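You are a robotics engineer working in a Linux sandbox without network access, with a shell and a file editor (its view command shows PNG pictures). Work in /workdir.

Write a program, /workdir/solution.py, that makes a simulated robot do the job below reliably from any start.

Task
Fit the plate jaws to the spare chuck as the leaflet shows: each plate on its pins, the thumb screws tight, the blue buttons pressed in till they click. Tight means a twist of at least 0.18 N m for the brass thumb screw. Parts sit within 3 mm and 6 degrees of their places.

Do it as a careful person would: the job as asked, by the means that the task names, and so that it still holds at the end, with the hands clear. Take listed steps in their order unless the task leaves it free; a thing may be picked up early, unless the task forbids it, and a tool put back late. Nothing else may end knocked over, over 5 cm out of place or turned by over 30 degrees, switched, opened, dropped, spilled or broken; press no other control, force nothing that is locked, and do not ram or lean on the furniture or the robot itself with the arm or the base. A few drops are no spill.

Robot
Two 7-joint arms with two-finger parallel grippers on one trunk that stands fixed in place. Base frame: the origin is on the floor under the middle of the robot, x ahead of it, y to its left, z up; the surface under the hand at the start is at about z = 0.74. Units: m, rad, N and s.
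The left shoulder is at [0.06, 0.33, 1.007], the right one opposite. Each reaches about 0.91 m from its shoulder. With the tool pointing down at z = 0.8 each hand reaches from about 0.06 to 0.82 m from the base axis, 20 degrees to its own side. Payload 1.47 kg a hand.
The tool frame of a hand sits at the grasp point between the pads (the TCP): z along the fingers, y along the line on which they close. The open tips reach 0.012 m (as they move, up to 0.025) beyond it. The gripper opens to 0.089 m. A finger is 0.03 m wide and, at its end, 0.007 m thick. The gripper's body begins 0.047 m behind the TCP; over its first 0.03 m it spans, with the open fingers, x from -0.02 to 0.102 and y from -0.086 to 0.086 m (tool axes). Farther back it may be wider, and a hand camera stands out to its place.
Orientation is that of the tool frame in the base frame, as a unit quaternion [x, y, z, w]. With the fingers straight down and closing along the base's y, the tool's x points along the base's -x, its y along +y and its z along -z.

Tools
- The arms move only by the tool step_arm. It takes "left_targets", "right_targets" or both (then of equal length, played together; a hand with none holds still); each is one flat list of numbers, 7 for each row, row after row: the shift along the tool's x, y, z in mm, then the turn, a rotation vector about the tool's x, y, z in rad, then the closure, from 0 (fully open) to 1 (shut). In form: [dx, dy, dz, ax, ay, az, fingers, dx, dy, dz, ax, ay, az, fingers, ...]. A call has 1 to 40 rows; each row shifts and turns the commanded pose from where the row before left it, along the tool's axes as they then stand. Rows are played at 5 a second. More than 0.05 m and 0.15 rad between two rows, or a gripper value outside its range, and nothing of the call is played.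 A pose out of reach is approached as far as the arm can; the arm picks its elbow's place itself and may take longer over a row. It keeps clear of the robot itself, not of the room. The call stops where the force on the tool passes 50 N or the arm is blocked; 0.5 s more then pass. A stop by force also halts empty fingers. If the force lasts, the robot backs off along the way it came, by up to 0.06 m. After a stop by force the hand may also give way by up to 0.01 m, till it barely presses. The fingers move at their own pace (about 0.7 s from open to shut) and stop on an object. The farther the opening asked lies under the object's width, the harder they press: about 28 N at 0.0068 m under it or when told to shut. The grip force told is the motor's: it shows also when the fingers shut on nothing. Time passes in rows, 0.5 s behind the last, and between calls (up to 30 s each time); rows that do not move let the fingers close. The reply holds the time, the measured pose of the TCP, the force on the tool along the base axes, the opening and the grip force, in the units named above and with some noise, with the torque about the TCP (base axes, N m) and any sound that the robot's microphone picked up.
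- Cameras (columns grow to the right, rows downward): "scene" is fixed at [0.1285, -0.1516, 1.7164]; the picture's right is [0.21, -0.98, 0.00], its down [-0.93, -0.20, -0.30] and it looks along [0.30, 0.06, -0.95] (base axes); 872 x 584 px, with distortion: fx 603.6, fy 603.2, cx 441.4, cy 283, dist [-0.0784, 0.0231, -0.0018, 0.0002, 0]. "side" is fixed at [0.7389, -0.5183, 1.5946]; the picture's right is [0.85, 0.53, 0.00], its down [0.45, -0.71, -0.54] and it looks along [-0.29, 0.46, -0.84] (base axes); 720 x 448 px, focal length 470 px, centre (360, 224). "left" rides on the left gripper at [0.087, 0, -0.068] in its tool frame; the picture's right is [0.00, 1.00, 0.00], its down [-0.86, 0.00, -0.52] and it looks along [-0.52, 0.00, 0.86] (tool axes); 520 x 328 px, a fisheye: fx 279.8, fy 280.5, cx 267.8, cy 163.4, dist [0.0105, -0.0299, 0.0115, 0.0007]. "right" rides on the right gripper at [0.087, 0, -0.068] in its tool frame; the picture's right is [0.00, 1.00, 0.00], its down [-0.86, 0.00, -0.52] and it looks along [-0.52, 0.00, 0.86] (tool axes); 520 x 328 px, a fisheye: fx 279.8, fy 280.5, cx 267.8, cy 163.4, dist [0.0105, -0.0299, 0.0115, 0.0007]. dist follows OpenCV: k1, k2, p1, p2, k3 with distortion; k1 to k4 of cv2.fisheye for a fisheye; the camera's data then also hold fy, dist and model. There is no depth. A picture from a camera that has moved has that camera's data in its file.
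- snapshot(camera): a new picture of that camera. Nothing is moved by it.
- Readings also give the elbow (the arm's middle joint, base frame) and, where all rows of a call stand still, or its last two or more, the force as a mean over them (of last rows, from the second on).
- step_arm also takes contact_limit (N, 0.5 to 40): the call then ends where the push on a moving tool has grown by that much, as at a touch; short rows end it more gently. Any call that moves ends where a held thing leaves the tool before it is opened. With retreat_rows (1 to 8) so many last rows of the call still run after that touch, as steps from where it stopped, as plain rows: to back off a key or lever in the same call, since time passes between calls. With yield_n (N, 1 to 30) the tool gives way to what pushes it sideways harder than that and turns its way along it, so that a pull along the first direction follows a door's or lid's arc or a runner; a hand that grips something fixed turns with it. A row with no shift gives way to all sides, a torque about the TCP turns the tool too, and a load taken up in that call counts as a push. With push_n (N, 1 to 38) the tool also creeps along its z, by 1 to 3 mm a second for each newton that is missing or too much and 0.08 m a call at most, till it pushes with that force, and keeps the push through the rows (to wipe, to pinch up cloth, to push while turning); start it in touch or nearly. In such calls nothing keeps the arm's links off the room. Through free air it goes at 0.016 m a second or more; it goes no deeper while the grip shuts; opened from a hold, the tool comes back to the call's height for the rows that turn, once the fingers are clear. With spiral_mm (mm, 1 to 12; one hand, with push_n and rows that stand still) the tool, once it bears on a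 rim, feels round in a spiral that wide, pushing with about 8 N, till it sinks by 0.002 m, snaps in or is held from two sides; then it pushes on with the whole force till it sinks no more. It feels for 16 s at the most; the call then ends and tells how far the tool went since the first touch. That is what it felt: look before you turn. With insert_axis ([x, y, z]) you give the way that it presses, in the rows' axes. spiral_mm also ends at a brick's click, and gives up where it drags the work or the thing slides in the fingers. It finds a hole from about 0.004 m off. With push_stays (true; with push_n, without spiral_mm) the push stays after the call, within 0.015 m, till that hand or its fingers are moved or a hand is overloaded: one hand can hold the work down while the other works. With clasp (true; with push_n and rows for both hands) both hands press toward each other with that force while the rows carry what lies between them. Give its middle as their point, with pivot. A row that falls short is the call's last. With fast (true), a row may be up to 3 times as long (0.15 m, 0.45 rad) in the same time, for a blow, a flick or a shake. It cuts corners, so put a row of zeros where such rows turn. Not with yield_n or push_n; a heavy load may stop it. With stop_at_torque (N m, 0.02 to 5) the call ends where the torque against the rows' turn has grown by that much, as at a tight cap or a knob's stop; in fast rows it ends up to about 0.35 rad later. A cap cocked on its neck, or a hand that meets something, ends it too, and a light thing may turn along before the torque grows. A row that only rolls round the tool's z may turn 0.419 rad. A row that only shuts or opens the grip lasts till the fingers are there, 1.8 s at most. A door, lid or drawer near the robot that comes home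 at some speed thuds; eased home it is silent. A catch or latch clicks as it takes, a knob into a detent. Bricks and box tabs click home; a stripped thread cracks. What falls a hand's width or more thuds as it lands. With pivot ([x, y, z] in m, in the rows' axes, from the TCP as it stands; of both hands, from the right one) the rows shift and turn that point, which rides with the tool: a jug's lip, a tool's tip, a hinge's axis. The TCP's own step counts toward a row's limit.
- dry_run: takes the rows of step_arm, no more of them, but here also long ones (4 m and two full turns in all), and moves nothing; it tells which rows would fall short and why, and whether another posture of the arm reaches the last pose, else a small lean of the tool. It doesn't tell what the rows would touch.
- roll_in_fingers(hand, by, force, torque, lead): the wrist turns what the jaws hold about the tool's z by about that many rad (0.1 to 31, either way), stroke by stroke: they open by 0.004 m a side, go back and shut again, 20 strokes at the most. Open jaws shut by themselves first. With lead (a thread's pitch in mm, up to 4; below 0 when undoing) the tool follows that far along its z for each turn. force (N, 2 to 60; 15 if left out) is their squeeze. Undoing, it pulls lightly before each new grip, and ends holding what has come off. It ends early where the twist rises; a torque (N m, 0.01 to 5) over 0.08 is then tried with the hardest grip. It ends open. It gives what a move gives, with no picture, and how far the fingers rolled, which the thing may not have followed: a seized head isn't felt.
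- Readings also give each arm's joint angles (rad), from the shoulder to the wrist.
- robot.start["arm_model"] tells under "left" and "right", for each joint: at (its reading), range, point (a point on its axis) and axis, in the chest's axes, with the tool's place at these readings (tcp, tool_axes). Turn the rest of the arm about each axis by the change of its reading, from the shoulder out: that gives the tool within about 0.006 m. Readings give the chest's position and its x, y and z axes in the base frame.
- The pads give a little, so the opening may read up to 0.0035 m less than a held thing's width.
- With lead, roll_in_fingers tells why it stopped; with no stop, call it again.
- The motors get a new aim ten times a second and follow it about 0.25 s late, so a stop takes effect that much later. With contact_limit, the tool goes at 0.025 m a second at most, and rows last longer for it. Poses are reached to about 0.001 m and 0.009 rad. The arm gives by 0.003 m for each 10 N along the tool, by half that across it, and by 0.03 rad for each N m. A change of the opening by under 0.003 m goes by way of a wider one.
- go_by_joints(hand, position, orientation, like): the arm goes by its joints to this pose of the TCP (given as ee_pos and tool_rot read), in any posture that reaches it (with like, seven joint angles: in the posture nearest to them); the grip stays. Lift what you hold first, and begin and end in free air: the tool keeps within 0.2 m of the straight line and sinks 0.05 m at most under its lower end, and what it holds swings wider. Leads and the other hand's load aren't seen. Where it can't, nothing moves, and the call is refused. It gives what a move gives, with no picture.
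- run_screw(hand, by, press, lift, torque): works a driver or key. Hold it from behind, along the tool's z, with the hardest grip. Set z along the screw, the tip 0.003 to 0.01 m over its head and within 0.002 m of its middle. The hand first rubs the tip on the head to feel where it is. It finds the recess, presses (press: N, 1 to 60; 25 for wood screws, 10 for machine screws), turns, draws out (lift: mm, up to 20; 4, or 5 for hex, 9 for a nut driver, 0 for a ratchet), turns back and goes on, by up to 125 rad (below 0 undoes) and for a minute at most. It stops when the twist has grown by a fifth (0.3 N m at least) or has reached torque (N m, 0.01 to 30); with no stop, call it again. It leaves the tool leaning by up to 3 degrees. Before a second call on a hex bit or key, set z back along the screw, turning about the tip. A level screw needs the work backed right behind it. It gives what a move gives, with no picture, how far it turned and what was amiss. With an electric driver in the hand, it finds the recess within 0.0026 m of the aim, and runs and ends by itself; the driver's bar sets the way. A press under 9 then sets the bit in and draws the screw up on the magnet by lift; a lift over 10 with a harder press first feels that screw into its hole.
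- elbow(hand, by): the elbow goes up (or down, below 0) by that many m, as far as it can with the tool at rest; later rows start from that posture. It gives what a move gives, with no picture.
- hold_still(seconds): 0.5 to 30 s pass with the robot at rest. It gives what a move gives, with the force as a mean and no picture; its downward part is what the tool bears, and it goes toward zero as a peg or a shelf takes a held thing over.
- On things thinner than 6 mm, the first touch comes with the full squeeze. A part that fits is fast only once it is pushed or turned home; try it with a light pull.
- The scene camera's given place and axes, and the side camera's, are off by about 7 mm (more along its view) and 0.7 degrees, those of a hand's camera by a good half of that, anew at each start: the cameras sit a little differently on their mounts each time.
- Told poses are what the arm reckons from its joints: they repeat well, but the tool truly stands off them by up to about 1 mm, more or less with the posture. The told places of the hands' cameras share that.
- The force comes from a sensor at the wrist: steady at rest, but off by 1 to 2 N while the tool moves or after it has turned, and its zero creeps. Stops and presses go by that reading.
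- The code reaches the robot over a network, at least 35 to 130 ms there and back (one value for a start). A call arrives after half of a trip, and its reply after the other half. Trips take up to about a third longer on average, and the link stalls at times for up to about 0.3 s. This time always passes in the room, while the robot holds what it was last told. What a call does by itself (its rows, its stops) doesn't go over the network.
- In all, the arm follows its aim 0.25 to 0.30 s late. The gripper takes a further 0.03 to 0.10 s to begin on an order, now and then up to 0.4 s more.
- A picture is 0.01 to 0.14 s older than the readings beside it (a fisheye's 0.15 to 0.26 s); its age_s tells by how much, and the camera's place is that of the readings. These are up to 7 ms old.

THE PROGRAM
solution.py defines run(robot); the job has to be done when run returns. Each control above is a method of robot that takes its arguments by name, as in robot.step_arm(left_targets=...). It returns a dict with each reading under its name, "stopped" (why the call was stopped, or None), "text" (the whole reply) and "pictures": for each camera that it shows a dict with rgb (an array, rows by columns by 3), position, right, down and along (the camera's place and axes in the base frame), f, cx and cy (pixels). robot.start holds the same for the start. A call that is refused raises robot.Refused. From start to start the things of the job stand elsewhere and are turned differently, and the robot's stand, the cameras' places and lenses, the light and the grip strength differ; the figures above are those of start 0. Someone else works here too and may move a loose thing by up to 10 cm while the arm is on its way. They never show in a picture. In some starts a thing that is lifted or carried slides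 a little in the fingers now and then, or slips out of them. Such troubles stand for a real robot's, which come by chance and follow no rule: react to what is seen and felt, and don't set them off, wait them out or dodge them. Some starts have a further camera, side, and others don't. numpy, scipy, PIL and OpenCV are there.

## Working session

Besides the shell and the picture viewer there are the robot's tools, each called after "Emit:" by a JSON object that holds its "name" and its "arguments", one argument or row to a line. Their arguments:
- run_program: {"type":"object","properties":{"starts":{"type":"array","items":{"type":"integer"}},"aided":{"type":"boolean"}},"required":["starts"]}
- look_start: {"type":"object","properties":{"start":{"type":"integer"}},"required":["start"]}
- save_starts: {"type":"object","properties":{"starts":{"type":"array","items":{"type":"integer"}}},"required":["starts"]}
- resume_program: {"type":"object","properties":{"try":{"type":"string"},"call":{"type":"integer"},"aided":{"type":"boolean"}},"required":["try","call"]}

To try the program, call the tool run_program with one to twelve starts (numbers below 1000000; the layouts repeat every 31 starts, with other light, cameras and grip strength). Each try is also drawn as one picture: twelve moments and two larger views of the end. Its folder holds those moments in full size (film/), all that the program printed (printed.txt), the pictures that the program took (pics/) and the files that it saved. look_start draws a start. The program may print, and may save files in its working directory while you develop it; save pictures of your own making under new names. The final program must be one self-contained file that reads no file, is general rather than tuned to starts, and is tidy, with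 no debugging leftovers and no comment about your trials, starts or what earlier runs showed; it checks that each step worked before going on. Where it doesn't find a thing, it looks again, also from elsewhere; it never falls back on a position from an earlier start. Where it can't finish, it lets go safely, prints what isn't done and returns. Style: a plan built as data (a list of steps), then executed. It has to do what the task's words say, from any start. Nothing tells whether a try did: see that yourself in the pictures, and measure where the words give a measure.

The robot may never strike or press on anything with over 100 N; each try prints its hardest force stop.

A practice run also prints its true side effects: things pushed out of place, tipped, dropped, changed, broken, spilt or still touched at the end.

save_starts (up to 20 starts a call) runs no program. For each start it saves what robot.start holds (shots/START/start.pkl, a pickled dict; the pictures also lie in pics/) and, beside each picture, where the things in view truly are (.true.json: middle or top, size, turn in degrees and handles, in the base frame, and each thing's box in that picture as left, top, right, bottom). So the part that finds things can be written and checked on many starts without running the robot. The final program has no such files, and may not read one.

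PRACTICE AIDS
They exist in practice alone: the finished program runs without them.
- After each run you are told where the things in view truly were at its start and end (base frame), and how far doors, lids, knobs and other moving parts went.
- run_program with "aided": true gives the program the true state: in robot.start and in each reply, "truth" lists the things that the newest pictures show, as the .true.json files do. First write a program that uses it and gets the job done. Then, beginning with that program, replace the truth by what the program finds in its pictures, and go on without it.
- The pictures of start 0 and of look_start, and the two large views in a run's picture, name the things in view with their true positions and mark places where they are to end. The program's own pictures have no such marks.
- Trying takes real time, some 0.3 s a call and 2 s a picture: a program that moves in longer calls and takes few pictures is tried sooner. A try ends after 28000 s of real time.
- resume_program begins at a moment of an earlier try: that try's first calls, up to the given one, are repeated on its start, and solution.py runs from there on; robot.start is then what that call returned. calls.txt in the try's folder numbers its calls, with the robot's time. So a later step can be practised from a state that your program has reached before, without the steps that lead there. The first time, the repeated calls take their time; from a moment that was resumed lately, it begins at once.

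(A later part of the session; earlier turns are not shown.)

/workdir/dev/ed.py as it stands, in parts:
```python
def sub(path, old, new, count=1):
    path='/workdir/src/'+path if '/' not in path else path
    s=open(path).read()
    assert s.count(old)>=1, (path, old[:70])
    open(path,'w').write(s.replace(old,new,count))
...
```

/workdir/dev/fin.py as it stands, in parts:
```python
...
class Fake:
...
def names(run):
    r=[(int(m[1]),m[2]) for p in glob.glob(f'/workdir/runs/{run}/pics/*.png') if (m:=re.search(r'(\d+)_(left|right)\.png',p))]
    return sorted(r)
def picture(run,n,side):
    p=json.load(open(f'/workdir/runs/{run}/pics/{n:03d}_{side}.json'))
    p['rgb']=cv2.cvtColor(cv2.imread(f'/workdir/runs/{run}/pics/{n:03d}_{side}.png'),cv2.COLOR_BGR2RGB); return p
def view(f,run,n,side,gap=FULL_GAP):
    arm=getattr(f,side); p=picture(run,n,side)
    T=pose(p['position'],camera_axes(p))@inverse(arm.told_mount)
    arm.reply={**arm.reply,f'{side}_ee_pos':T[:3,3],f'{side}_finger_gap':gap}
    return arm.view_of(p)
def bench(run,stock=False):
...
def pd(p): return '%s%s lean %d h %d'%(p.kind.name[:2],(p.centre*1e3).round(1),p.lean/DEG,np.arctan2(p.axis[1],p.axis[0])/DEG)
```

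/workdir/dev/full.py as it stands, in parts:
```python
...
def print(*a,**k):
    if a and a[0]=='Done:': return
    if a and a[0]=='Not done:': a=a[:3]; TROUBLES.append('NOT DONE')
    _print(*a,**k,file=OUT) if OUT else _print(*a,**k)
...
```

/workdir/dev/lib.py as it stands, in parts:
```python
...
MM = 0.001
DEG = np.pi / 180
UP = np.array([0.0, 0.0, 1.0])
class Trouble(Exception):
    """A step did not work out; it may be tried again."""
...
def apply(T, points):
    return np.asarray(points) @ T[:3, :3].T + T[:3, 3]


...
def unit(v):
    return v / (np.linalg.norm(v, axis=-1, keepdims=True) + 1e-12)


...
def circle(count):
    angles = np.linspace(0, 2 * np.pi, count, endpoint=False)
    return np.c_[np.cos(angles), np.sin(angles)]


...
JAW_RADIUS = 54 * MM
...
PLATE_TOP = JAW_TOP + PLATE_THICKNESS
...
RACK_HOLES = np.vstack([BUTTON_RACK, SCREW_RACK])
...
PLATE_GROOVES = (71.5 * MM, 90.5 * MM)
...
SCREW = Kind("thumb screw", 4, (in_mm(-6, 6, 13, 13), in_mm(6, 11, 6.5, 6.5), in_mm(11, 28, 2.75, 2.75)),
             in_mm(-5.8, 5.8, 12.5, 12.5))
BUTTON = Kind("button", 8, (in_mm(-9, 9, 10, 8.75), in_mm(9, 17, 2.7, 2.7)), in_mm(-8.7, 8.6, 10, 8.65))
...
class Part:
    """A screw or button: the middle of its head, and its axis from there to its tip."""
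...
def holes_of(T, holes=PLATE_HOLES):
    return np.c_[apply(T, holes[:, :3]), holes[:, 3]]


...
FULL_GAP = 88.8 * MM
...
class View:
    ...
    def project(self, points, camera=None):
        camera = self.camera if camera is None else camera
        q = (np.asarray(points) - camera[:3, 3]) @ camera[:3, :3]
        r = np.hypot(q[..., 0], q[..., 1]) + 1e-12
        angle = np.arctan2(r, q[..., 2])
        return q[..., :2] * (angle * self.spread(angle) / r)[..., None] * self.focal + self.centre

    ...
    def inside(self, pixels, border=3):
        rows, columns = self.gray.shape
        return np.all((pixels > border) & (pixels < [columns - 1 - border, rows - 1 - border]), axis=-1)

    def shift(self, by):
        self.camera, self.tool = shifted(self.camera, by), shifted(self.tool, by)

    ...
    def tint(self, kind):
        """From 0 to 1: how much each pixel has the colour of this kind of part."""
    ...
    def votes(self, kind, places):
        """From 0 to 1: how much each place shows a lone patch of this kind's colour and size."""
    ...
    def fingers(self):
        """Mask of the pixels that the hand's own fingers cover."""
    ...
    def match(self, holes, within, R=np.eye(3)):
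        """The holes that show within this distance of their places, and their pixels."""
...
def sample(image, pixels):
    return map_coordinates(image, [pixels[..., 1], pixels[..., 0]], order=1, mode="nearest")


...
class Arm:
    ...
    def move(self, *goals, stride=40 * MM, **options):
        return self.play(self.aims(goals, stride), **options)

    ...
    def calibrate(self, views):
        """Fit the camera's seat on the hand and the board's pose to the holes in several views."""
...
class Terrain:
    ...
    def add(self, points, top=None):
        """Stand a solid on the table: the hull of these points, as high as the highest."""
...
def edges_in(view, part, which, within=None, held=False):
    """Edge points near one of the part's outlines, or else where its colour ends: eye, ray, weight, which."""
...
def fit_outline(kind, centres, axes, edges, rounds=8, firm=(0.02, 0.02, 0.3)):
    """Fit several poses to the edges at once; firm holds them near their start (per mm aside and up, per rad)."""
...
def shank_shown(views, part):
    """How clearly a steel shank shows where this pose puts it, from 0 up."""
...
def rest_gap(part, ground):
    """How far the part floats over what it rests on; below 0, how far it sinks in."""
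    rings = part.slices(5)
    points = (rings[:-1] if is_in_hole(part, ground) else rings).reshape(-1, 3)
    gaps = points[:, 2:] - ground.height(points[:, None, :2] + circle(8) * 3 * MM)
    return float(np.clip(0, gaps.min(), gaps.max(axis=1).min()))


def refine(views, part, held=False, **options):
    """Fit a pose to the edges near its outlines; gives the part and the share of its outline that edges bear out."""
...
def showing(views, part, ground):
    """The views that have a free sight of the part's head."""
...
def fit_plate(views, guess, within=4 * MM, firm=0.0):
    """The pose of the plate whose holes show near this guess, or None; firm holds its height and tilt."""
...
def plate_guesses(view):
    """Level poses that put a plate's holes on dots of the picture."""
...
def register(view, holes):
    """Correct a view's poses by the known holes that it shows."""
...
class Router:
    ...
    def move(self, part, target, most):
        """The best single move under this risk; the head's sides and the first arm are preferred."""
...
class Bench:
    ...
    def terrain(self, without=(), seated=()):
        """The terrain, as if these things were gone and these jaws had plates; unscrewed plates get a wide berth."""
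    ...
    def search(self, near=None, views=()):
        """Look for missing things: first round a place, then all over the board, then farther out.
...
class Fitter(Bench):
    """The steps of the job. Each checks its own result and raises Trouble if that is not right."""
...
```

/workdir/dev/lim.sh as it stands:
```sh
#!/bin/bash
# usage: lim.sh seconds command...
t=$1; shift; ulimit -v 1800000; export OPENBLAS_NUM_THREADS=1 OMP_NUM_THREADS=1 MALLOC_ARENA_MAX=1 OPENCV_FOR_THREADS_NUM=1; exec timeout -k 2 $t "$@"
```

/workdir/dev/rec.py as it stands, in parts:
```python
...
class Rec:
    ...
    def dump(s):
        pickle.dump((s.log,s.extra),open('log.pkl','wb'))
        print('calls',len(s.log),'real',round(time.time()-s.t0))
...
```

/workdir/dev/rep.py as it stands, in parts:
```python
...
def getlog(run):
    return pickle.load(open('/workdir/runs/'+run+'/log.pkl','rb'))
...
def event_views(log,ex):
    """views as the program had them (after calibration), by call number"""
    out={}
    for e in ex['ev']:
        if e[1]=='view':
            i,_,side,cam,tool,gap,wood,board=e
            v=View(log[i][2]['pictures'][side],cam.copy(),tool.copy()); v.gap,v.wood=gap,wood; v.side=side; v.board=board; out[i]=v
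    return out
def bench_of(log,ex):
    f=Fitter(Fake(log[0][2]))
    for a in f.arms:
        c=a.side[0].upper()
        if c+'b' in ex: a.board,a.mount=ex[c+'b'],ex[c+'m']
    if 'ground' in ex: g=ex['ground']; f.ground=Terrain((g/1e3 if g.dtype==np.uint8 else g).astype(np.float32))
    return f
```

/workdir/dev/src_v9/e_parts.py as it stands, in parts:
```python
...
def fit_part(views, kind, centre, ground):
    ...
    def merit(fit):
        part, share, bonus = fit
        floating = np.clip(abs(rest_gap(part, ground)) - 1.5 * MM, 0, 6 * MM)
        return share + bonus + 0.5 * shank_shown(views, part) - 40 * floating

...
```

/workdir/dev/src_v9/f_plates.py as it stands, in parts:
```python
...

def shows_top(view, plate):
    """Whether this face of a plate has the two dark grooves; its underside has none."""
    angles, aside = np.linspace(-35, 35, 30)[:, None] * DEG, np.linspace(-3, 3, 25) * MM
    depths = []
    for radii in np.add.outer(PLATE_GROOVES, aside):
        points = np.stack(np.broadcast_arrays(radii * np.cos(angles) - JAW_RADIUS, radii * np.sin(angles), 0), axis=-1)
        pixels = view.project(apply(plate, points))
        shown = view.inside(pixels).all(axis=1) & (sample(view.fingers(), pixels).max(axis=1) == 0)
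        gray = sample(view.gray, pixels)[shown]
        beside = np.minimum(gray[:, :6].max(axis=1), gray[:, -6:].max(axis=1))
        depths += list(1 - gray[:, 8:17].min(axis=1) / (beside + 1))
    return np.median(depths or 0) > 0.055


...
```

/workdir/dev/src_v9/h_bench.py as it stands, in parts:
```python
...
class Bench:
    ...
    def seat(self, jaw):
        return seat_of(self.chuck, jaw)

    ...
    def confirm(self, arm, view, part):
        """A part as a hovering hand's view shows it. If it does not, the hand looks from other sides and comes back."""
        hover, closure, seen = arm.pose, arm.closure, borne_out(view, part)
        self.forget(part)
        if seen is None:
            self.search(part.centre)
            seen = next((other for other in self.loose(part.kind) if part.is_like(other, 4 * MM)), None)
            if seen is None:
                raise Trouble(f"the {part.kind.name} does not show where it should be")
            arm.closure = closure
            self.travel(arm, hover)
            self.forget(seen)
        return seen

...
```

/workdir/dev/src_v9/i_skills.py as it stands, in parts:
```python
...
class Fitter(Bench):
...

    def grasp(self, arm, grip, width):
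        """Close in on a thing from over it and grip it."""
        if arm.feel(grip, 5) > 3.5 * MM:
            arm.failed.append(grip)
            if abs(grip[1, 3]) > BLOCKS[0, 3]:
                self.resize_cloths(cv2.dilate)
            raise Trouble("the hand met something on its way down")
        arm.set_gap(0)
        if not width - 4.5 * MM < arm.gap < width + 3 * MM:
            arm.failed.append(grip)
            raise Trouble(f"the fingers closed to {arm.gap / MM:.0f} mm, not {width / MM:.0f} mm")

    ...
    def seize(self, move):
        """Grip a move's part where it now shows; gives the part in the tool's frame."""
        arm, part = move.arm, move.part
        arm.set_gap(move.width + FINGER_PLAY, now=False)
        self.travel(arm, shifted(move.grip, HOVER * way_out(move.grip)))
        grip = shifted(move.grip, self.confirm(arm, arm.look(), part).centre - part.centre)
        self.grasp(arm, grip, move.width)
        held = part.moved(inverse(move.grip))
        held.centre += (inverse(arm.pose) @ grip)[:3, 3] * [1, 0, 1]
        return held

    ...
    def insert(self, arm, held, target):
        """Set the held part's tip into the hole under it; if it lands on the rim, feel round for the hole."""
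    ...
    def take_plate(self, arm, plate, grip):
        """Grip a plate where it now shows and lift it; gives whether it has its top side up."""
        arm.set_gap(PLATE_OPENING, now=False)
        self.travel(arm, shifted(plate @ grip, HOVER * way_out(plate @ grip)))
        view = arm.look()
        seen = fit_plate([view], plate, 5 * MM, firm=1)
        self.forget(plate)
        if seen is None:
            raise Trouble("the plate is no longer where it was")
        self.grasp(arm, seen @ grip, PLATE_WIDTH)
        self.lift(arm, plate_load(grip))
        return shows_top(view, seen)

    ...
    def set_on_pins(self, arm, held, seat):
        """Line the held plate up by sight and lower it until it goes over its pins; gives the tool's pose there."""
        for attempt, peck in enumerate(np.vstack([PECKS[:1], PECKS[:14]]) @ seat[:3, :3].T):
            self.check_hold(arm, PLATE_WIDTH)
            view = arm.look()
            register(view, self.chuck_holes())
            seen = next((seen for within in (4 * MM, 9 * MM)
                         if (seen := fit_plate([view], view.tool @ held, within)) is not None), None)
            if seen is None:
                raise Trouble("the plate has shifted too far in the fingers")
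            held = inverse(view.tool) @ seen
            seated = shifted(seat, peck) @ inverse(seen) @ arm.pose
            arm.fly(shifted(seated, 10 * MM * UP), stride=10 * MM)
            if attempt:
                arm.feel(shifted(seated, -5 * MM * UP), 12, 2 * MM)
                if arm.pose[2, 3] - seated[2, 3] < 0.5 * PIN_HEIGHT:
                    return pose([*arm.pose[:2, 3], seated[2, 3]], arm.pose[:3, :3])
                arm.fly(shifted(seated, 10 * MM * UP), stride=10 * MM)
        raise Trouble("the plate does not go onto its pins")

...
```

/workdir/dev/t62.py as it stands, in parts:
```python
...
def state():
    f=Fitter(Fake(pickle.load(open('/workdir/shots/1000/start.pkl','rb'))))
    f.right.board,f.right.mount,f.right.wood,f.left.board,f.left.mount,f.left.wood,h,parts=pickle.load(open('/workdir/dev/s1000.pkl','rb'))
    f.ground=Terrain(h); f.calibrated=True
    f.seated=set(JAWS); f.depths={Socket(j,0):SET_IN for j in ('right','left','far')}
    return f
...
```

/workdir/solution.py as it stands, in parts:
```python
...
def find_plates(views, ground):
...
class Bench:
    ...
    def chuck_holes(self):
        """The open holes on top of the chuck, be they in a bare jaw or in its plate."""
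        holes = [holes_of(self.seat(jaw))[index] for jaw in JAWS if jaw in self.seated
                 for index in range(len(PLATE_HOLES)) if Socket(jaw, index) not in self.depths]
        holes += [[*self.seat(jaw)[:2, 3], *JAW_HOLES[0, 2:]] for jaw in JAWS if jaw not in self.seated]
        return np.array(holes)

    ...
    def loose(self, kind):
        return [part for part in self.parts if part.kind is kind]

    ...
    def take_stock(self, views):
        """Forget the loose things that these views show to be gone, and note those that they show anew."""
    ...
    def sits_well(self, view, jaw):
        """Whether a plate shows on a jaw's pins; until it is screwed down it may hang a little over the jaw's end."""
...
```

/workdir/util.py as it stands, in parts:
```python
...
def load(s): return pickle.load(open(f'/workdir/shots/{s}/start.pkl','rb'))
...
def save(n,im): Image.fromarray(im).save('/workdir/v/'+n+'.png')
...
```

```bash
cd /workdir && python - <<'EOF'
import re,glob,numpy as np,collections
gaps=collections.defaultdict(list); shares=collections.defaultdict(list); probes=[]
for p in sorted(glob.glob('runs/03[5-9]_*/dev.txt')+glob.glob('runs/04[0-2]_*/dev.txt')):
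    L=open(p).read().split('\n'); cur=None
    for i,l in enumerate(L):
        m=re.search(r'carry (th|bu).* w(\d+) risk.*roll (-?\d+)',l)
        if m: cur=(m[1],int(m[2])); roll=m[3]; first=True
        if 'take plate' in l or ' OK ' in l: cur=None
        m=re.search(r'grasp gap ([\d.]+) force ([\d.]+)',l)
        if m and cur and first: gaps[cur].append((float(m[1]),p.split('/')[1],l.split()[0],roll)); first=False
        m=re.search(r'in hand share ([\d.]+)',l)
        if m and cur: shares[cur[0]].append((float(m[1]),p.split('/')[1],l.split()[0]))
        m=re.search(r'feel 2N left ([\d.]+) F \[(.*)\]',l)
        if m: probes.append((float(m[1]),any('force on the tool' in x for x in L[i-1:i]),m[2],p.split('/')[1],l.split()[0]))
for k,v in gaps.items():
    a=np.array([x[0] for x in v]); print(k,len(a),np.quantile(a,[0,.02,.1,.5,.9,.98,1]).round(1),sorted(v)[-5:])
for k,v in shares.items():
    a=np.array([x[0] for x in v]); print(k,len(a),np.quantile(a,[0,.02,.1,.5,.9,.98,1]).round(2),sorted(v)[:8])
print(len(probes),sum(p[1] for p in probes),np.quantile([p[0] for p in probes],[0,.05,.25,.5,.75,1]))
print([p for p in probes if not p[1]][:12])
EOF
```

```text
('bu', 20) 437 [16.3 19.3 19.5 20.  20.2 20.4 29.7] [(28.7, '041_start49', '[37]', '0'), (28.8, '041_start48', '[106]', '0'), (28.8, '041_start48', '[96]', '0'), (29.3, '041_start48', '[71]', '0'), (29.7, '041_start48', '[117]', '0')]
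('th', 26) 187 [24.9 25.5 25.5 25.7 26.  26.1 35.5] [(26.1, '039_start56', '[226]', '0'), (26.2, '038_start31', '[412]', '0'), (26.5, '042_start46', '[42]', '0'), (26.8, '040_start33', '[308]', '0'), (35.5, '037_start27', '[37]', '0')]
('th', 6) 13 [ 0.   1.2  5.2  5.6 12.7 14.5 14.5] [(5.7, '037_start21', '[38]', '0'), (5.7, '038_start37', '[46]', '0'), (5.7, '039_start37', '[46]', '0'), (14.5, '037_start0', '[104]', '0'), (14.5, '037_start0', '[80]', '12')]
('th', 12) 4 [11.9 11.9 11.9 12.1 15.1 16.1 16.3] [(11.9, '038_start31', '[223]', '-27'), (12.0, '037_start0', '[216]', '-24'), (12.2, '042_start67', '[262]', '1'), (16.3, '042_start67', '[241]', '0')]
('bu', 18) 1 [18.7 18.7 18.7 18.7 18.7 18.7 18.7] [(18.7, '041_start54', '[515]', '-9')]
bu 371 [0.43 0.5  0.62 0.82 0.89 0.94 0.96] [(0.43, '039_start60', '[102]'), (0.43, '041_start54', '[540]'), (0.44, '039_start37', '[169]'), (0.49, '040_start43', '[80]'), (0.5, '039_start37', '[557]'), (0.5, '039_start44', '[74]'), (0.5, '039_start47', '[60]'), (0.5, '039_start69', '[417]')]
th 183 [0.53 0.65 0.75 0.87 0.94 0.99 1.01] [(0.53, '037_start27', '[332]'), (0.63, '037_start19', '[91]'), (0.64, '038_start37', '[68]'), (0.64, '038_start50', '[146]'), (0.65, '038_start31', '[101]'), (0.67, '037_start27', '[71]'), (0.68, '037_start27', '[319]'), (0.68, '038_start31', '[245]')]
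133 78 [0.2 0.4 0.7 0.9 1.1 1.8]
[(0.7, False, '-0.3  0.3 -0.8', '037_start20', '[290]'), (0.6, False, '-0.3  0.2 -0.7', '037_start21', '[240]'), (0.5, False, ' 0.1  0.1 -0.4', '037_start21', '[258]'), (0.7, False, ' 0.1  0.4 -0.7', '037_start27', '[290]'), (0.5, False, ' 0.5 -0.4 -0.3', '037_start27', '[306]'), (0.7, False, ' 0.1  0.1 -0.7', '037_start27', '[335]'), (0.4, False, '-0.9  0.3 -0.7', '037_start8', '[261]'), (1.0, False, '-0.3  0.4 -0.5', '038_start31', '[386]'), (1.4, False, '-0.3 -0.2 -0.1', '038_start40', '[252]'), (0.3, False, ' 0.5 -0.2 -0.6', '038_start40', '[286]'), (0.6, False, '-1.1  0.2 -0.4', '038_start41', '[278]'), (0.5, False, ' 0.1 -0.6 -0.5', '038_start50', '[313]')]
```

```bash
cd /workdir/dev && cat > t64.py <<'EOF'
from t62 import *
f=state(); N=names(run)
for n in (339,374):
    g=picture(run,n,'right')['rgb'].mean(axis=2)
    for row in (207,212):
        d=g[row,200:335]<75; print(n,row,[200+i for i in range(1,len(d)) if d[i]!=d[i-1]])
true=Part(SCREW,np.array([185,-238.2,28])*MM,-UP)
tiles=[]
for n in (351,355,357,359,369):
    v=view(f,run,n,'right',0.035 if n in (351,369) else FULL_GAP); 
    if n not in (351,369): register(v,RACK_HOLES)
    x,y=v.project(true.centre).round().astype(int); h=36
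    im=cv2.copyMakeBorder(v.rgb,h,h,h,h,0)[y:y+2*h,x:x+2*h]; t=cv2.copyMakeBorder((v.tint(SCREW)*255).astype(np.uint8),h,h,h,h,0)[y:y+2*h,x:x+2*h]
    tiles.append(np.vstack([cv2.resize(im,None,fx=4,fy=4,interpolation=cv2.INTER_CUBIC),cv2.resize(np.dstack([t]*3),None,fx=4,fy=4,interpolation=cv2.INTER_NEAREST)]))
    s,share=refine([v],true,firm=(0.1,5,8)); print(n,pd(s),round(share,2),v.rgb[y,x])
save('a',np.hstack(tiles))
EOF
./lim.sh 100 python t64.py
```

```text
339 207 [214, 242, 245, 247, 286, 315]
339 212 [209, 212, 242, 245, 248, 286, 316]
374 207 [210, 211, 231, 298, 317, 325, 326]
374 212 [232, 297, 318]
351 th[ 185. -238.   28.] lean 0 h 179 0.75 [250 255 242]
355 th[ 185.3 -238.3   27.9] lean 6 h -161 0.62 [116  85  30]
357 th[ 182.7 -238.2   28. ] lean 5 h 3 0.67 [213 163  65]
359 th[ 184.6 -238.2   28. ] lean 8 h 174 0.63 [215 162  66]
369 th[ 184.7 -238.4   28.1] lean 0 h -102 0.69 [255 255 217]
```

View /workdir/v/a.png

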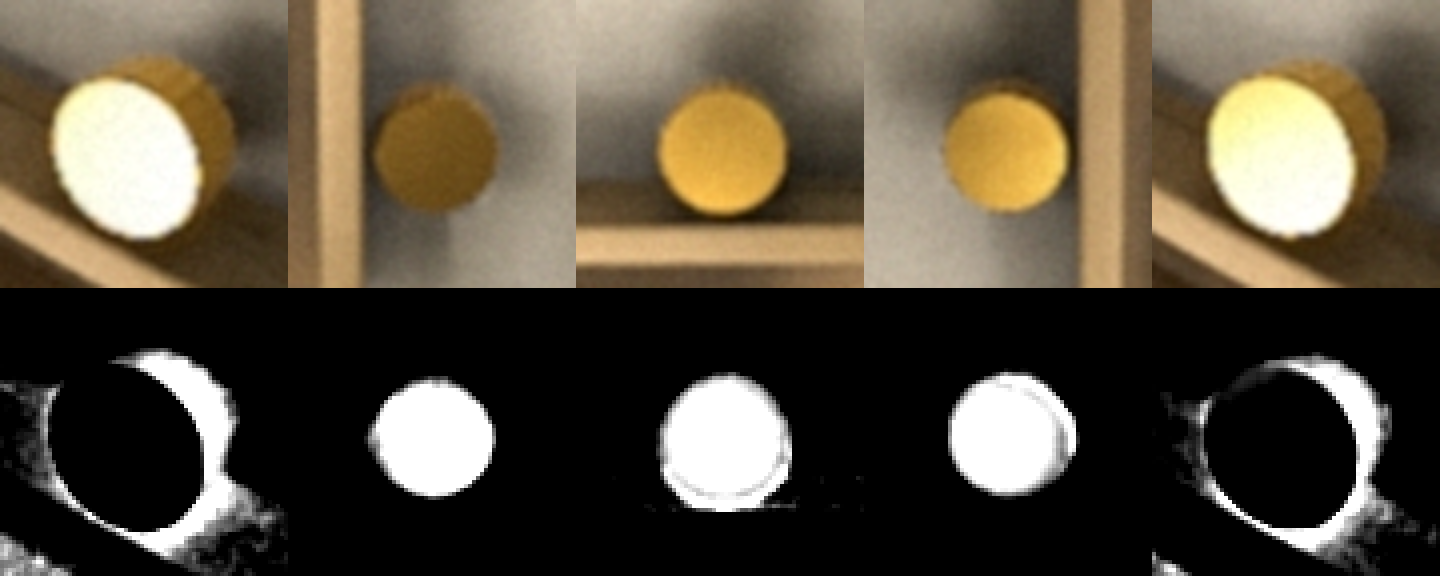

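```bash
cd /workdir/dev && grep -l FLIPPED ../runs/*/dev.txt | tr '\n' ' '; cat > t65.py <<'EOF'
from fin import *
import time
def profile(view,plate):
    angles, aside = np.linspace(-35, 35, 30)[:, None] * DEG, np.linspace(-3, 3, 25) * MM
    out=[]
    for radii in np.add.outer(PLATE_GROOVES, aside):
        points = np.stack(np.broadcast_arrays(radii * np.cos(angles) - JAW_RADIUS, radii * np.sin(angles), 0), axis=-1)
        pixels = view.project(apply(plate, points))
        shown = view.inside(pixels).all(axis=1) & (sample(view.fingers(), pixels).max(axis=1) == 0)
        out.append(sample(view.gray, pixels)[shown])
    return np.vstack(out)
if __name__=='__main__':
    res=[]; t=time.time()
    start=pickle.load(open('/workdir/shots/0/start.pkl','rb'))
    for run in sys.argv[2:]:
        run=os.path.basename(run); f=Fitter(Fake(start))
        for n,side in names(run):
            if side!='left': continue
            p=json.load(open(f'/workdir/runs/{run}/pics/{n:03d}_left.json'))
            if p['position'][2]>0.99: continue
            v=view(f,run,n,side,0.055); found=[]
            for _,g,_ in sorted(plate_guesses(v),key=lambda g:g[0])[:8]:
                sight=unit(g[:3,3]-v.eye)
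                if np.linalg.norm(v.project(g[:3,3])-[260,170])>130 or any(np.linalg.norm(np.cross(sight,q[:3,3]-v.eye))<15*MM for q in found): continue
                q=fit_plate([v],g,7*MM)
                if q is not None and q[2,2]>0.9:
                    found.append(q); res.append((run,n,np.linalg.norm(q[:3,3]-v.eye),v.project(q[:3,3]),profile(v,q)))
    pickle.dump(res,open(sys.argv[1],'wb')); print(len(res),time.time()-t)
EOF
(./lim.sh 280 python t65.py faceA.pkl ../runs/043_* ../runs/042_* ../runs/041_* &  ./lim.sh 280 python t65.py faceB.pkl ../runs/040_* ../runs/039_* ../runs/038_* ../runs/037_* ../runs/036_*; wait)
```

```text
../runs/036_start11/dev.txt ../runs/036_start14/dev.txt ../runs/036_start15/dev.txt ../runs/036_start30/dev.txt ../runs/036_start5/dev.txt 246 21.652655124664307
335 30.587918996810913
```

```bash
cd /workdir/dev && cat > t66.py <<'EOF'
from fin import *
R=pickle.load(open('faceA.pkl','rb'))+pickle.load(open('faceB.pkl','rb'))
rows=[]
for run,n,d,px,g in R:
    if len(g)<10: continue
    beside=np.minimum(g[:,:6].max(axis=1),g[:,-6:].max(axis=1)); dep=1-g[:,8:17].min(axis=1)/(beside+1)
    sat=beside>238
    rows.append((np.median(dep),np.quantile(dep,0.75),sat.mean(),np.median(dep[~sat]) if (~sat).sum()>=5 else np.nan,np.median(beside),len(g),d,run,n))
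rows.sort(key=lambda r:r[0])
for r in rows[:60]: print('%.3f q75 %.3f sat %.2f unsat %.3f level %3.0f n %d d %.2f %s %d'%r)
print(len(rows),np.quantile([r[0] for r in rows],[.1,.25,.5]))
EOF
./lim.sh 100 python t66.py; grep -h -B3 FLIPPED ../runs/036*/dev.txt | grep "take plate\|FLIP" | cut -c1-100 | head -20
```

```text
0.005 q75 0.009 sat 0.08 unsat 0.005 level 209 n 60 d 0.24 036_start30 98
0.006 q75 0.023 sat 0.00 unsat 0.006 level 168 n 60 d 0.18 036_start5 315
0.006 q75 0.010 sat 0.00 unsat 0.006 level 145 n 60 d 0.16 036_start14 169
0.007 q75 0.013 sat 0.02 unsat 0.007 level 212 n 60 d 0.17 036_start15 218
0.009 q75 0.026 sat 0.00 unsat 0.009 level 149 n 60 d 0.17 036_start5 284
0.011 q75 0.023 sat 0.00 unsat 0.011 level 161 n 60 d 0.16 036_start5 243
0.011 q75 0.017 sat 0.00 unsat 0.011 level 156 n 60 d 0.16 036_start30 107
0.011 q75 0.026 sat 0.00 unsat 0.011 level 163 n 60 d 0.16 036_start5 182
0.012 q75 0.020 sat 0.00 unsat 0.012 level 133 n 60 d 0.17 036_start15 233
0.012 q75 0.032 sat 0.00 unsat 0.012 level 167 n 60 d 0.16 036_start5 357
0.013 q75 0.018 sat 0.00 unsat 0.013 level 160 n 60 d 0.15 043_start1006 140
0.015 q75 0.030 sat 0.00 unsat 0.015 level 146 n 60 d 0.17 036_start15 165
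0.017 q75 0.030 sat 0.00 unsat 0.017 level 153 n 60 d 0.17 036_start15 192
0.018 q75 0.024 sat 0.00 unsat 0.018 level 118 n 60 d 0.17 036_start11 218
0.024 q75 0.034 sat 0.00 unsat 0.024 level 105 n 60 d 0.23 036_start15 206
0.049 q75 0.169 sat 0.87 unsat 0.338 level 254 n 60 d 0.15 043_start1006 103
0.075 q75 0.102 sat 0.02 unsat 0.076 level 204 n 44 d 0.19 042_start4 286
0.101 q75 0.136 sat 0.37 unsat 0.099 level 226 n 60 d 0.20 042_start4 293
0.108 q75 0.162 sat 0.00 unsat 0.108 level 145 n 56 d 0.20 043_start1000 969
0.111 q75 0.128 sat 0.85 unsat 0.132 level 254 n 34 d 0.25 036_start5 386
0.112 q75 0.170 sat 0.00 unsat 0.112 level 141 n 55 d 0.20 043_start1000 1047
0.127 q75 0.182 sat 0.00 unsat 0.127 level 143 n 54 d 0.20 043_start1000 889
0.129 q75 0.243 sat 0.85 unsat 0.355 level 254 n 60 d 0.15 043_start1006 187
0.132 q75 0.178 sat 0.00 unsat 0.132 level 176 n 60 d 0.20 040_start66 399
0.140 q75 0.198 sat 0.00 unsat 0.140 level 122 n 44 d 0.17 043_start1000 808
0.143 q75 0.213 sat 0.00 unsat 0.143 level 126 n 44 d 0.17 043_start1000 562
0.150 q75 0.171 sat 0.00 unsat 0.150 level 208 n 27 d 0.24 036_start5 376
0.155 q75 0.222 sat 0.00 unsat 0.155 level 126 n 44 d 0.17 043_start1000 644
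0.158 q75 0.170 sat 0.00 unsat 0.158 level 199 n 12 d 0.25 036_start11 238
0.161 q75 0.279 sat 0.90 unsat 0.333 level 254 n 60 d 0.15 043_start1006 145
0.162 q75 0.246 sat 0.78 unsat 0.285 level 255 n 60 d 0.17 041_start55 161
0.162 q75 0.185 sat 0.00 unsat 0.162 level 209 n 30 d 0.23 040_start33 282
0.171 q75 0.216 sat 0.00 unsat 0.171 level 121 n 44 d 0.17 043_start1000 891
0.174 q75 0.242 sat 0.00 unsat 0.174 level 113 n 44 d 0.17 043_start1000 727
0.179 q75 0.259 sat 0.83 unsat 0.308 level 255 n 60 d 0.15 036_start14 99
0.184 q75 0.249 sat 0.73 unsat 0.255 level 254 n 60 d 0.16 036_start5 386
0.204 q75 0.230 sat 0.00 unsat 0.204 level  99 n 60 d 0.15 039_start56 198
0.211 q75 0.234 sat 0.00 unsat 0.211 level 117 n 60 d 0.17 041_start55 198
0.213 q75 0.259 sat 0.00 unsat 0.213 level 121 n 60 d 0.16 041_start54 178
0.215 q75 0.240 sat 0.00 unsat 0.215 level  94 n 60 d 0.16 036_start5 405
0.215 q75 0.239 sat 0.00 unsat 0.215 level 175 n 60 d 0.17 036_start5 501
0.215 q75 0.253 sat 0.00 unsat 0.215 level 129 n 60 d 0.15 036_start14 244
0.217 q75 0.235 sat 0.00 unsat 0.217 level 122 n 60 d 0.16 036_start5 331
0.217 q75 0.235 sat 0.00 unsat 0.217 level 163 n 59 d 0.18 036_start5 407
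0.217 q75 0.243 sat 0.00 unsat 0.217 level 167 n 60 d 0.17 036_start5 482
0.218 q75 0.238 sat 0.08 unsat 0.222 level 187 n 60 d 0.17 036_start5 529
0.219 q75 0.237 sat 0.08 unsat 0.221 level 186 n 60 d 0.17 036_start5 463
0.220 q75 0.235 sat 0.00 unsat 0.220 level 120 n 60 d 0.16 036_start5 118
0.220 q75 0.241 sat 0.00 unsat 0.220 level 108 n 60 d 0.15 039_start56 176
0.221 q75 0.242 sat 0.00 unsat 0.221 level 165 n 60 d 0.17 036_start5 445
0.221 q75 0.240 sat 0.08 unsat 0.223 level 189 n 60 d 0.17 036_start5 473
0.221 q75 0.243 sat 0.00 unsat 0.221 level 179 n 60 d 0.17 036_start5 417
0.222 q75 0.239 sat 0.00 unsat 0.222 level 175 n 60 d 0.17 036_start5 491
0.223 q75 0.243 sat 0.00 unsat 0.223 level 170 n 60 d 0.17 036_start5 510
0.225 q75 0.247 sat 0.00 unsat 0.225 level 175 n 60 d 0.17 036_start5 454
0.225 q75 0.246 sat 0.00 unsat 0.225 level 166 n 60 d 0.17 036_start5 435
0.225 q75 0.269 sat 0.00 unsat 0.225 level 104 n 60 d 0.16 042_start79 191
0.226 q75 0.242 sat 0.03 unsat 0.226 level 182 n 60 d 0.17 036_start5 426
0.226 q75 0.270 sat 0.10 unsat 0.221 level 159 n 60 d 0.15 043_start1006 217
0.228 q75 0.262 sat 0.18 unsat 0.224 level 215 n 60 d 0.15 039_start56 156
581 [0.23 0.27 0.32]
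[188]     FLIPPED
[146]     FLIPPED
[139]     FLIPPED
[163]     FLIPPED
[203]     FLIPPED
[89]     FLIPPED
[212]     FLIPPED
[250]     FLIPPED
[316]     FLIPPED
```

```bash
cd /workdir && cp -r src dev/src_v9b && python - <<'EOF'
import sys; sys.path.insert(0,'dev')
from ed import *
sub('f_plates.py','''def shows_top(view, plate):
    """Whether this face of a plate has the two dark grooves; its underside has none."""''','''def shows_underside(view, plate):
    """Whether this face of a plate clearly lacks the two dark grooves of its top; where it glares, it tells nothing."""''')
sub('f_plates.py','''        depths += list(1 - gray[:, 8:17].min(axis=1) / (beside + 1))
    return np.median(depths or 0) > 0.055''','''        depths += list((1 - gray[:, 8:17].min(axis=1) / (beside + 1))[beside < 238])
    return len(depths) >= 12 and np.median(depths) < 0.05''')
sub('i_skills.py','''        return shows_top(view, seen)''','''        return not shows_underside(view, seen)''')
sub('i_skills.py','''                raise Trouble("the plate has shifted too far in the fingers")
''','''                raise Trouble("the plate has shifted too far in the fingers")
            if shows_underside(view, seen):
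                raise Trouble("the plate is upside down")
''')
sub('h_bench.py','''        if seen is None:
            return False
        off = inverse''','''        if seen is None:
            # Something may lie over its three middle holes.
            return len(view.match(holes_of(self.seat(jaw))[3:], 1.5 * MM)[0]) == 2
        off = inverse''')
sub('i_skills.py','''    def grasp(self, arm, grip, width):
        """Close in on a thing from over it and grip it."""''','''    def grasp(self, arm, grip, width, wider=3 * MM):
        """Close in on a thing from over it and grip it; fingers that stay wider than it hold it askew."""''')
sub('i_skills.py','''< arm.gap < width + 3 * MM:''','''< arm.gap < width + wider:''')
sub('i_skills.py','''        self.grasp(arm, grip, move.width)''','''        self.grasp(arm, grip, move.width, 1.1 * MM)''')
EOF
./build.sh; cat dev/rep.py | head -40; cat dev/t11.py | head -60
```

```text
import sys,glob; sys.path[:0]=['dev','.']
from lib import *
from util import *
np.set_printoptions(precision=2, suppress=True, linewidth=200)
def getlog(run):
    return pickle.load(open('/workdir/runs/'+run+'/log.pkl','rb'))
class Fake:
    def __init__(s,start): s.start=start
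def views_of(log,arms,want=None):
    out={}
    for i,(n,k,r) in enumerate(log):
        if n=='snapshot':
            if k['camera'] in arms and (want is None or i in want): out[i]=(k['camera'],arms[k['camera']].view_of(r['pictures'][k['camera']]))
        elif 'left_ee_pos' in r:
            for a in arms.values(): a.reply=r
    return out
def arms_of(log,extra=None):
    f=Fake(log[0][2]); arms={s:Arm(f,s) for s in ('left','right')}
    if extra:
        for s,c in (('left','L'),('right','R')):
            if c+'b' in extra: arms[s].board=extra[c+'b']; arms[s].mount=extra[c+'m']
    return arms
def event_views(log,ex):
    """views as the program had them (after calibration), by call number"""
    out={}
    for e in ex['ev']:
        if e[1]=='view':
            i,_,side,cam,tool,gap,wood,board=e
            v=View(log[i][2]['pictures'][side],cam.copy(),tool.copy()); v.gap,v.wood=gap,wood; v.side=side; v.board=board; out[i]=v
    return out
def bench_of(log,ex):
    f=Fitter(Fake(log[0][2]))
    for a in f.arms:
        c=a.side[0].upper()
        if c+'b' in ex: a.board,a.mount=ex[c+'b'],ex[c+'m']
    if 'ground' in ex: g=ex['ground']; f.ground=Terrain((g/1e3 if g.dtype==np.uint8 else g).astype(np.float32))
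    return f
from data import *
import time
lib.DEBUG=int(os.environ.get('D',0))
ground=kit_terrain(); ground.holes=FIXED_HOLES
places=places_over(ground,(-0.2,-0.42),(0.3,0.3))
E=[]
for run in [r for r in RUNS if len(sys.argv)==1 or r.split('start')[1] in sys.argv[1:]]:
    right,close,left,T,arms=cached(run); t0=time.time()
    out=''
    for kind,name in ((SCREW,'screw'),(BUTTON,'button')):
        F=find_parts(right,kind,ground,places); used=set()
        for t in [t for t in T if t['kind']==name][:kind.count]:
            d=[np.linalg.norm(f.at((kind.tip+kind.sections[0][0])/2)-t['p']) for f in F]
            k=int(np.argmin(d)); f=F[k]; e=(f.at((kind.tip+kind.sections[0][0])/2)-t['p'])*1e3
            if d[k]<0.03: used.add(k)
            if d[k]>0.003 or abs(f.lean/DEG-t['tilt'])>6: out+='\n   BAD %s %s tilt %d: err %s lean %d'%(name,t['p']*1e3,t['tilt'],e,f.lean/DEG)
            else: E.append([*e,f.lean/DEG-t['tilt'],name=='screw',t['tilt'],f.share])
        for k,f in enumerate(F):
            if k not in used: out+='\n   EXTRA %s %s lean %d share %.2f'%(name,f.centre*1e3,f.lean/DEG,f.share)
    print(run,arms['right'].board[2,3].round(4),arms['left'].board[2,3].round(4),'%.1fs'%(time.time()-t0),out,flush=True)
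E=np.array(E)
for s in (0,1):
    for m in (E[:,5]<5,E[:,5]>=5): e=E[(E[:,4]==s)&m]; print(s,len(e),e[:,:4].mean(0),e[:,:4].std(0),np.sort(e[:,6])[:5],np.median(e[:,6]))
```

```bash
cd /workdir && cat > dev/t67.py <<'EOF'
from rep import *
import os,time
# in-hand face test and two-hole fallback on the logged runs
n=0; low=[]; fb=[]
for run in sys.argv[1:]:
    run=os.path.basename(run)
    try: log,ex=getlog(run)
    except Exception: continue
    V=event_views(log,ex); seen=set()
    for e in ex['ev']:
        if e[1]=='plate' and e[0] in V and e[3] is not None and e[0] not in seen:
            v=V[e[0]]; d=np.linalg.norm(e[3][:3,3]-v.eye)
            if d<0.2:
                seen.add(e[0]); p=fit_plate([v],e[3])
                if p is not None:
                    n+=1
                    if shows_underside(v,p): low.append((run,e[0],round(d,2)))
        if e[1]=='plate' and e[0] in V and e[3] is None and abs(e[2][2,3]-PLATE_TOP)<1e-4 and abs(np.linalg.norm(e[2][:2,3])-0.054)<0.006:
            v=V[e[0]]; fb.append((run[4:],e[0],len(v.match(holes_of(e[2])[3:],1.5*MM)[0])))
print(n,low); print(fb)
EOF
(dev/lim.sh 250 python dev/t67.py runs/03[6-8]_* & dev/lim.sh 250 python dev/t67.py runs/039_* runs/04[0-2]_*; wait)
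```

```text
357 [('036_start11', 185, np.float64(0.17)), ('036_start14', 141, np.float64(0.16)), ('036_start15', 136, np.float64(0.17)), ('036_start15', 160, np.float64(0.17)), ('036_start15', 198, np.float64(0.17)), ('036_start30', 86, np.float64(0.16)), ('036_start5', 207, np.float64(0.17)), ('036_start5', 245, np.float64(0.17)), ('036_start5', 274, np.float64(0.18)), ('036_start5', 313, np.float64(0.16))]
[('start27', 383, 2), ('start27', 393, 2)]
475 []
[('start66', 743, 0), ('start66', 743, 0), ('start66', 743, 0), ('start66', 745, 0), ('start66', 745, 0), ('start66', 745, 0), ('start66', 747, 0), ('start66', 747, 0), ('start66', 747, 0), ('start66', 752, 0), ('start66', 752, 0), ('start66', 752, 0), ('start66', 756, 0), ('start66', 756, 0), ('start66', 756, 0), ('start66', 758, 0), ('start66', 758, 0), ('start66', 758, 0)]
```

```bash
cd /workdir && cat > dev/t68.py <<'EOF'
from rep import *
import lib,os,time
def fits_of(views, kind, centre, ground):
    rough = Part(kind, centre, -UP)
    edges = np.vstack([edges_in(view, rough, 0) for view in views])
    if len(edges) < 24: return []
    axes = unit(np.vstack([-UP, np.c_[circle(5), -np.ones(5)], np.c_[circle(8)[:4], np.zeros(4)]]))
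    centres, axes, agreement = fit_outline(kind, np.tile(centre, (len(axes), 1)), axes, edges[::1 + len(edges) // 130])
    order, starts = np.argsort(-agreement.mean(axis=1)), []
    for k in order:
        if (agreement[k].mean() > agreement[order[0]].mean() - 0.12 and len(starts) < 2
                and all(abs(axes[k] @ other.axis) < 0.96 for other in starts)):
            starts.append(Part(kind, centres[k], axes[k]))
    fits = [(*refine(views, Part(kind, start.centre, sense * start.axis)), 0) for start in starts for sense in (1, -1)]
    fits += [(*refine(views, Part(kind, starts[0].centre, axis), firm=(0.02, 0.02, 1000)), 0.04) for axis in (UP, -UP)]
    out=[]
    for part,share,bonus in fits:
        floating = np.clip(abs(rest_gap(part, ground)) - 1.5 * MM, 0, 6 * MM)
        own=np.mean([refine([v],part,firm=(0.3,5,1000))[1] for v in views])
        out.append((part,share,own,bonus,shank_shown(views,part),floating))
    return out
if __name__=='__main__':
    res=[]; rng=np.random.default_rng(1)
    for run in sys.argv[2:]:
        run=os.path.basename(run)
        log,ex=getlog(run); V=event_views(log,ex); f=bench_of(log,ex)
        st=next(e for e in ex['ev'] if e[1]=='stock')
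        # survey views, recalibrated as in the run
        views=[]
        for a in f.arms:
            own=[v for i,v in V.items() if i<=st[0] and v.side==a.side][-9:]
            a.board,a.mount=own[0].board,a.told_mount; a.wood=np.zeros(2)
            try: a.calibrate(own)
            except Trouble: continue
            views+=own
        ground=f.terrain(); T=log[0][2].get('truth'); T=T['things'] if isinstance(T,dict) else T
        for name,c,ax in st[2]:
            kind=SCREW if name==SCREW.name else BUTTON; p=Part(kind,c,ax)
            if kind is BUTTON and p.lean<5*DEG and rng.random()<0.6: continue
            vs=[v for v in showing(views,p,ground) if v.votes(kind,c[None])[0]>0.25]
            if len(vs)<3: continue
            for rep in range(2):
                sub=[vs[i] for i in rng.choice(len(vs),3,replace=False)]; saved=[(v.camera,v.tool) for v in sub]
                for v in sub: v.shift(rng.normal(0,0.9*rep,3)*MM)
                res.append((run,name,c,ax,rep,[(q.centre,q.axis,*r) for q,*r in fits_of(sub,kind,c+rng.normal(0,1.5,3)*MM,ground)]))
                for v,(a,b) in zip(sub,saved): v.camera,v.tool=a,b
    pickle.dump(res,open(sys.argv[1],'wb')); print(len(res))
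EOF
(dev/lim.sh 200 python dev/t68.py dev/fitA.pkl runs/03[89]_* runs/040_* & dev/lim.sh 200 python dev/t68.py dev/fitB.pkl runs/037_* runs/04[12]_*; wait)
python - <<'EOF'
import pickle,numpy as np
R=pickle.load(open('dev/fitA.pkl','rb'))+pickle.load(open('dev/fitB.pkl','rb'))
for name in ('thumb screw','button'):
  for rep in (0,1):
    out=[]
    for w in (0,0.5,1):
      for b in (1,2):
        bad=n=0
        for run,nm,c,ax,r,F in R:
            if r!=rep or nm!=name or not F: continue
            best=max(F,key=lambda f:(1-w)*f[2]+w*f[3]+b*f[4]+0.5*f[5]-40*f[6]); n+=1
            bad+=best[1]@ax<np.cos(np.radians(15))
        out.append('w%.1f b%d: %d/%d'%(w,b,bad,n))
    print(name,rep,' | '.join(out))
EOF
```

```text
288
306
thumb screw 0 w0.0 b1: 0/144 | w0.0 b2: 0/144 | w0.5 b1: 0/144 | w0.5 b2: 0/144 | w1.0 b1: 0/144 | w1.0 b2: 0/144
thumb screw 1 w0.0 b1: 11/144 | w0.0 b2: 5/144 | w0.5 b1: 5/144 | w0.5 b2: 4/144 | w1.0 b1: 4/144 | w1.0 b2: 4/144
button 0 w0.0 b1: 1/153 | w0.0 b2: 1/153 | w0.5 b1: 1/153 | w0.5 b2: 1/153 | w1.0 b1: 1/153 | w1.0 b2: 1/153
button 1 w0.0 b1: 10/153 | w0.0 b2: 6/153 | w0.5 b1: 3/153 | w0.5 b2: 3/153 | w1.0 b1: 3/153 | w1.0 b2: 3/153
```

```bash
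cd /workdir && python - <<'EOF'
import sys; sys.path.insert(0,'dev')
from ed import *
sub('e_parts.py','''        part, share, bonus = fit
        floating''','''        """Each view is judged by itself, as the views may disagree a little on the part's place."""
        part, _, bonus = fit
        share = np.mean([refine([view], part, firm=(0.3, 5, 1000))[1] for view in views])
        floating''')
EOF
./build.sh && python dev/lint.py; awk 'length>120' solution.py; grep -n "shows_top" solution.py; cd dev && cat > t69.py <<'EOF'
from t62 import *
f=state(); N=names(run)
vs=[view(f,run,*x) for x in N if x[0] in (355,357,359)]
for w in vs: register(w,np.vstack([RACK_HOLES,f.chuck_holes()]))
f.take_stock(vs); print([pd(p) for p in f.loose(SCREW)])
f=state()
print([f.sits_well(view(f,run,*x),'near') for x in N if 415<=x[0]<=427])
t=time.time(); f,views=bench('043_start1006',True); print(len(f.plates),len(f.parts),round(time.time()-t,1))
for n in (103,140,145,187):
    v=view(f,'043_start1006',n,'left',0.062); P=[p for p in find_plates([v],f.ground)]
    p=min(P,key=lambda p:np.linalg.norm(v.project(p[:3,3])-[260,170])); print(n,shows_underside(v,p))
EOF
./lim.sh 200 python t69.py
```

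```text
unused def run
2359 lines; Counter()
[]
['th[ 183.8 -238.6   31.8] lean 0 h -180']
[True, True, True, True, True, True]
4 12 14.4
103 False
140 True
145 False
187 False
```

```bash
cd /workdir && cp -r src dev/src_v10 && cp solution.py dev/final_v10.py && md5sum solution.py
```

```text
cc8b453f9c9dd666b4a0790ff2a79dfe  solution.py
```

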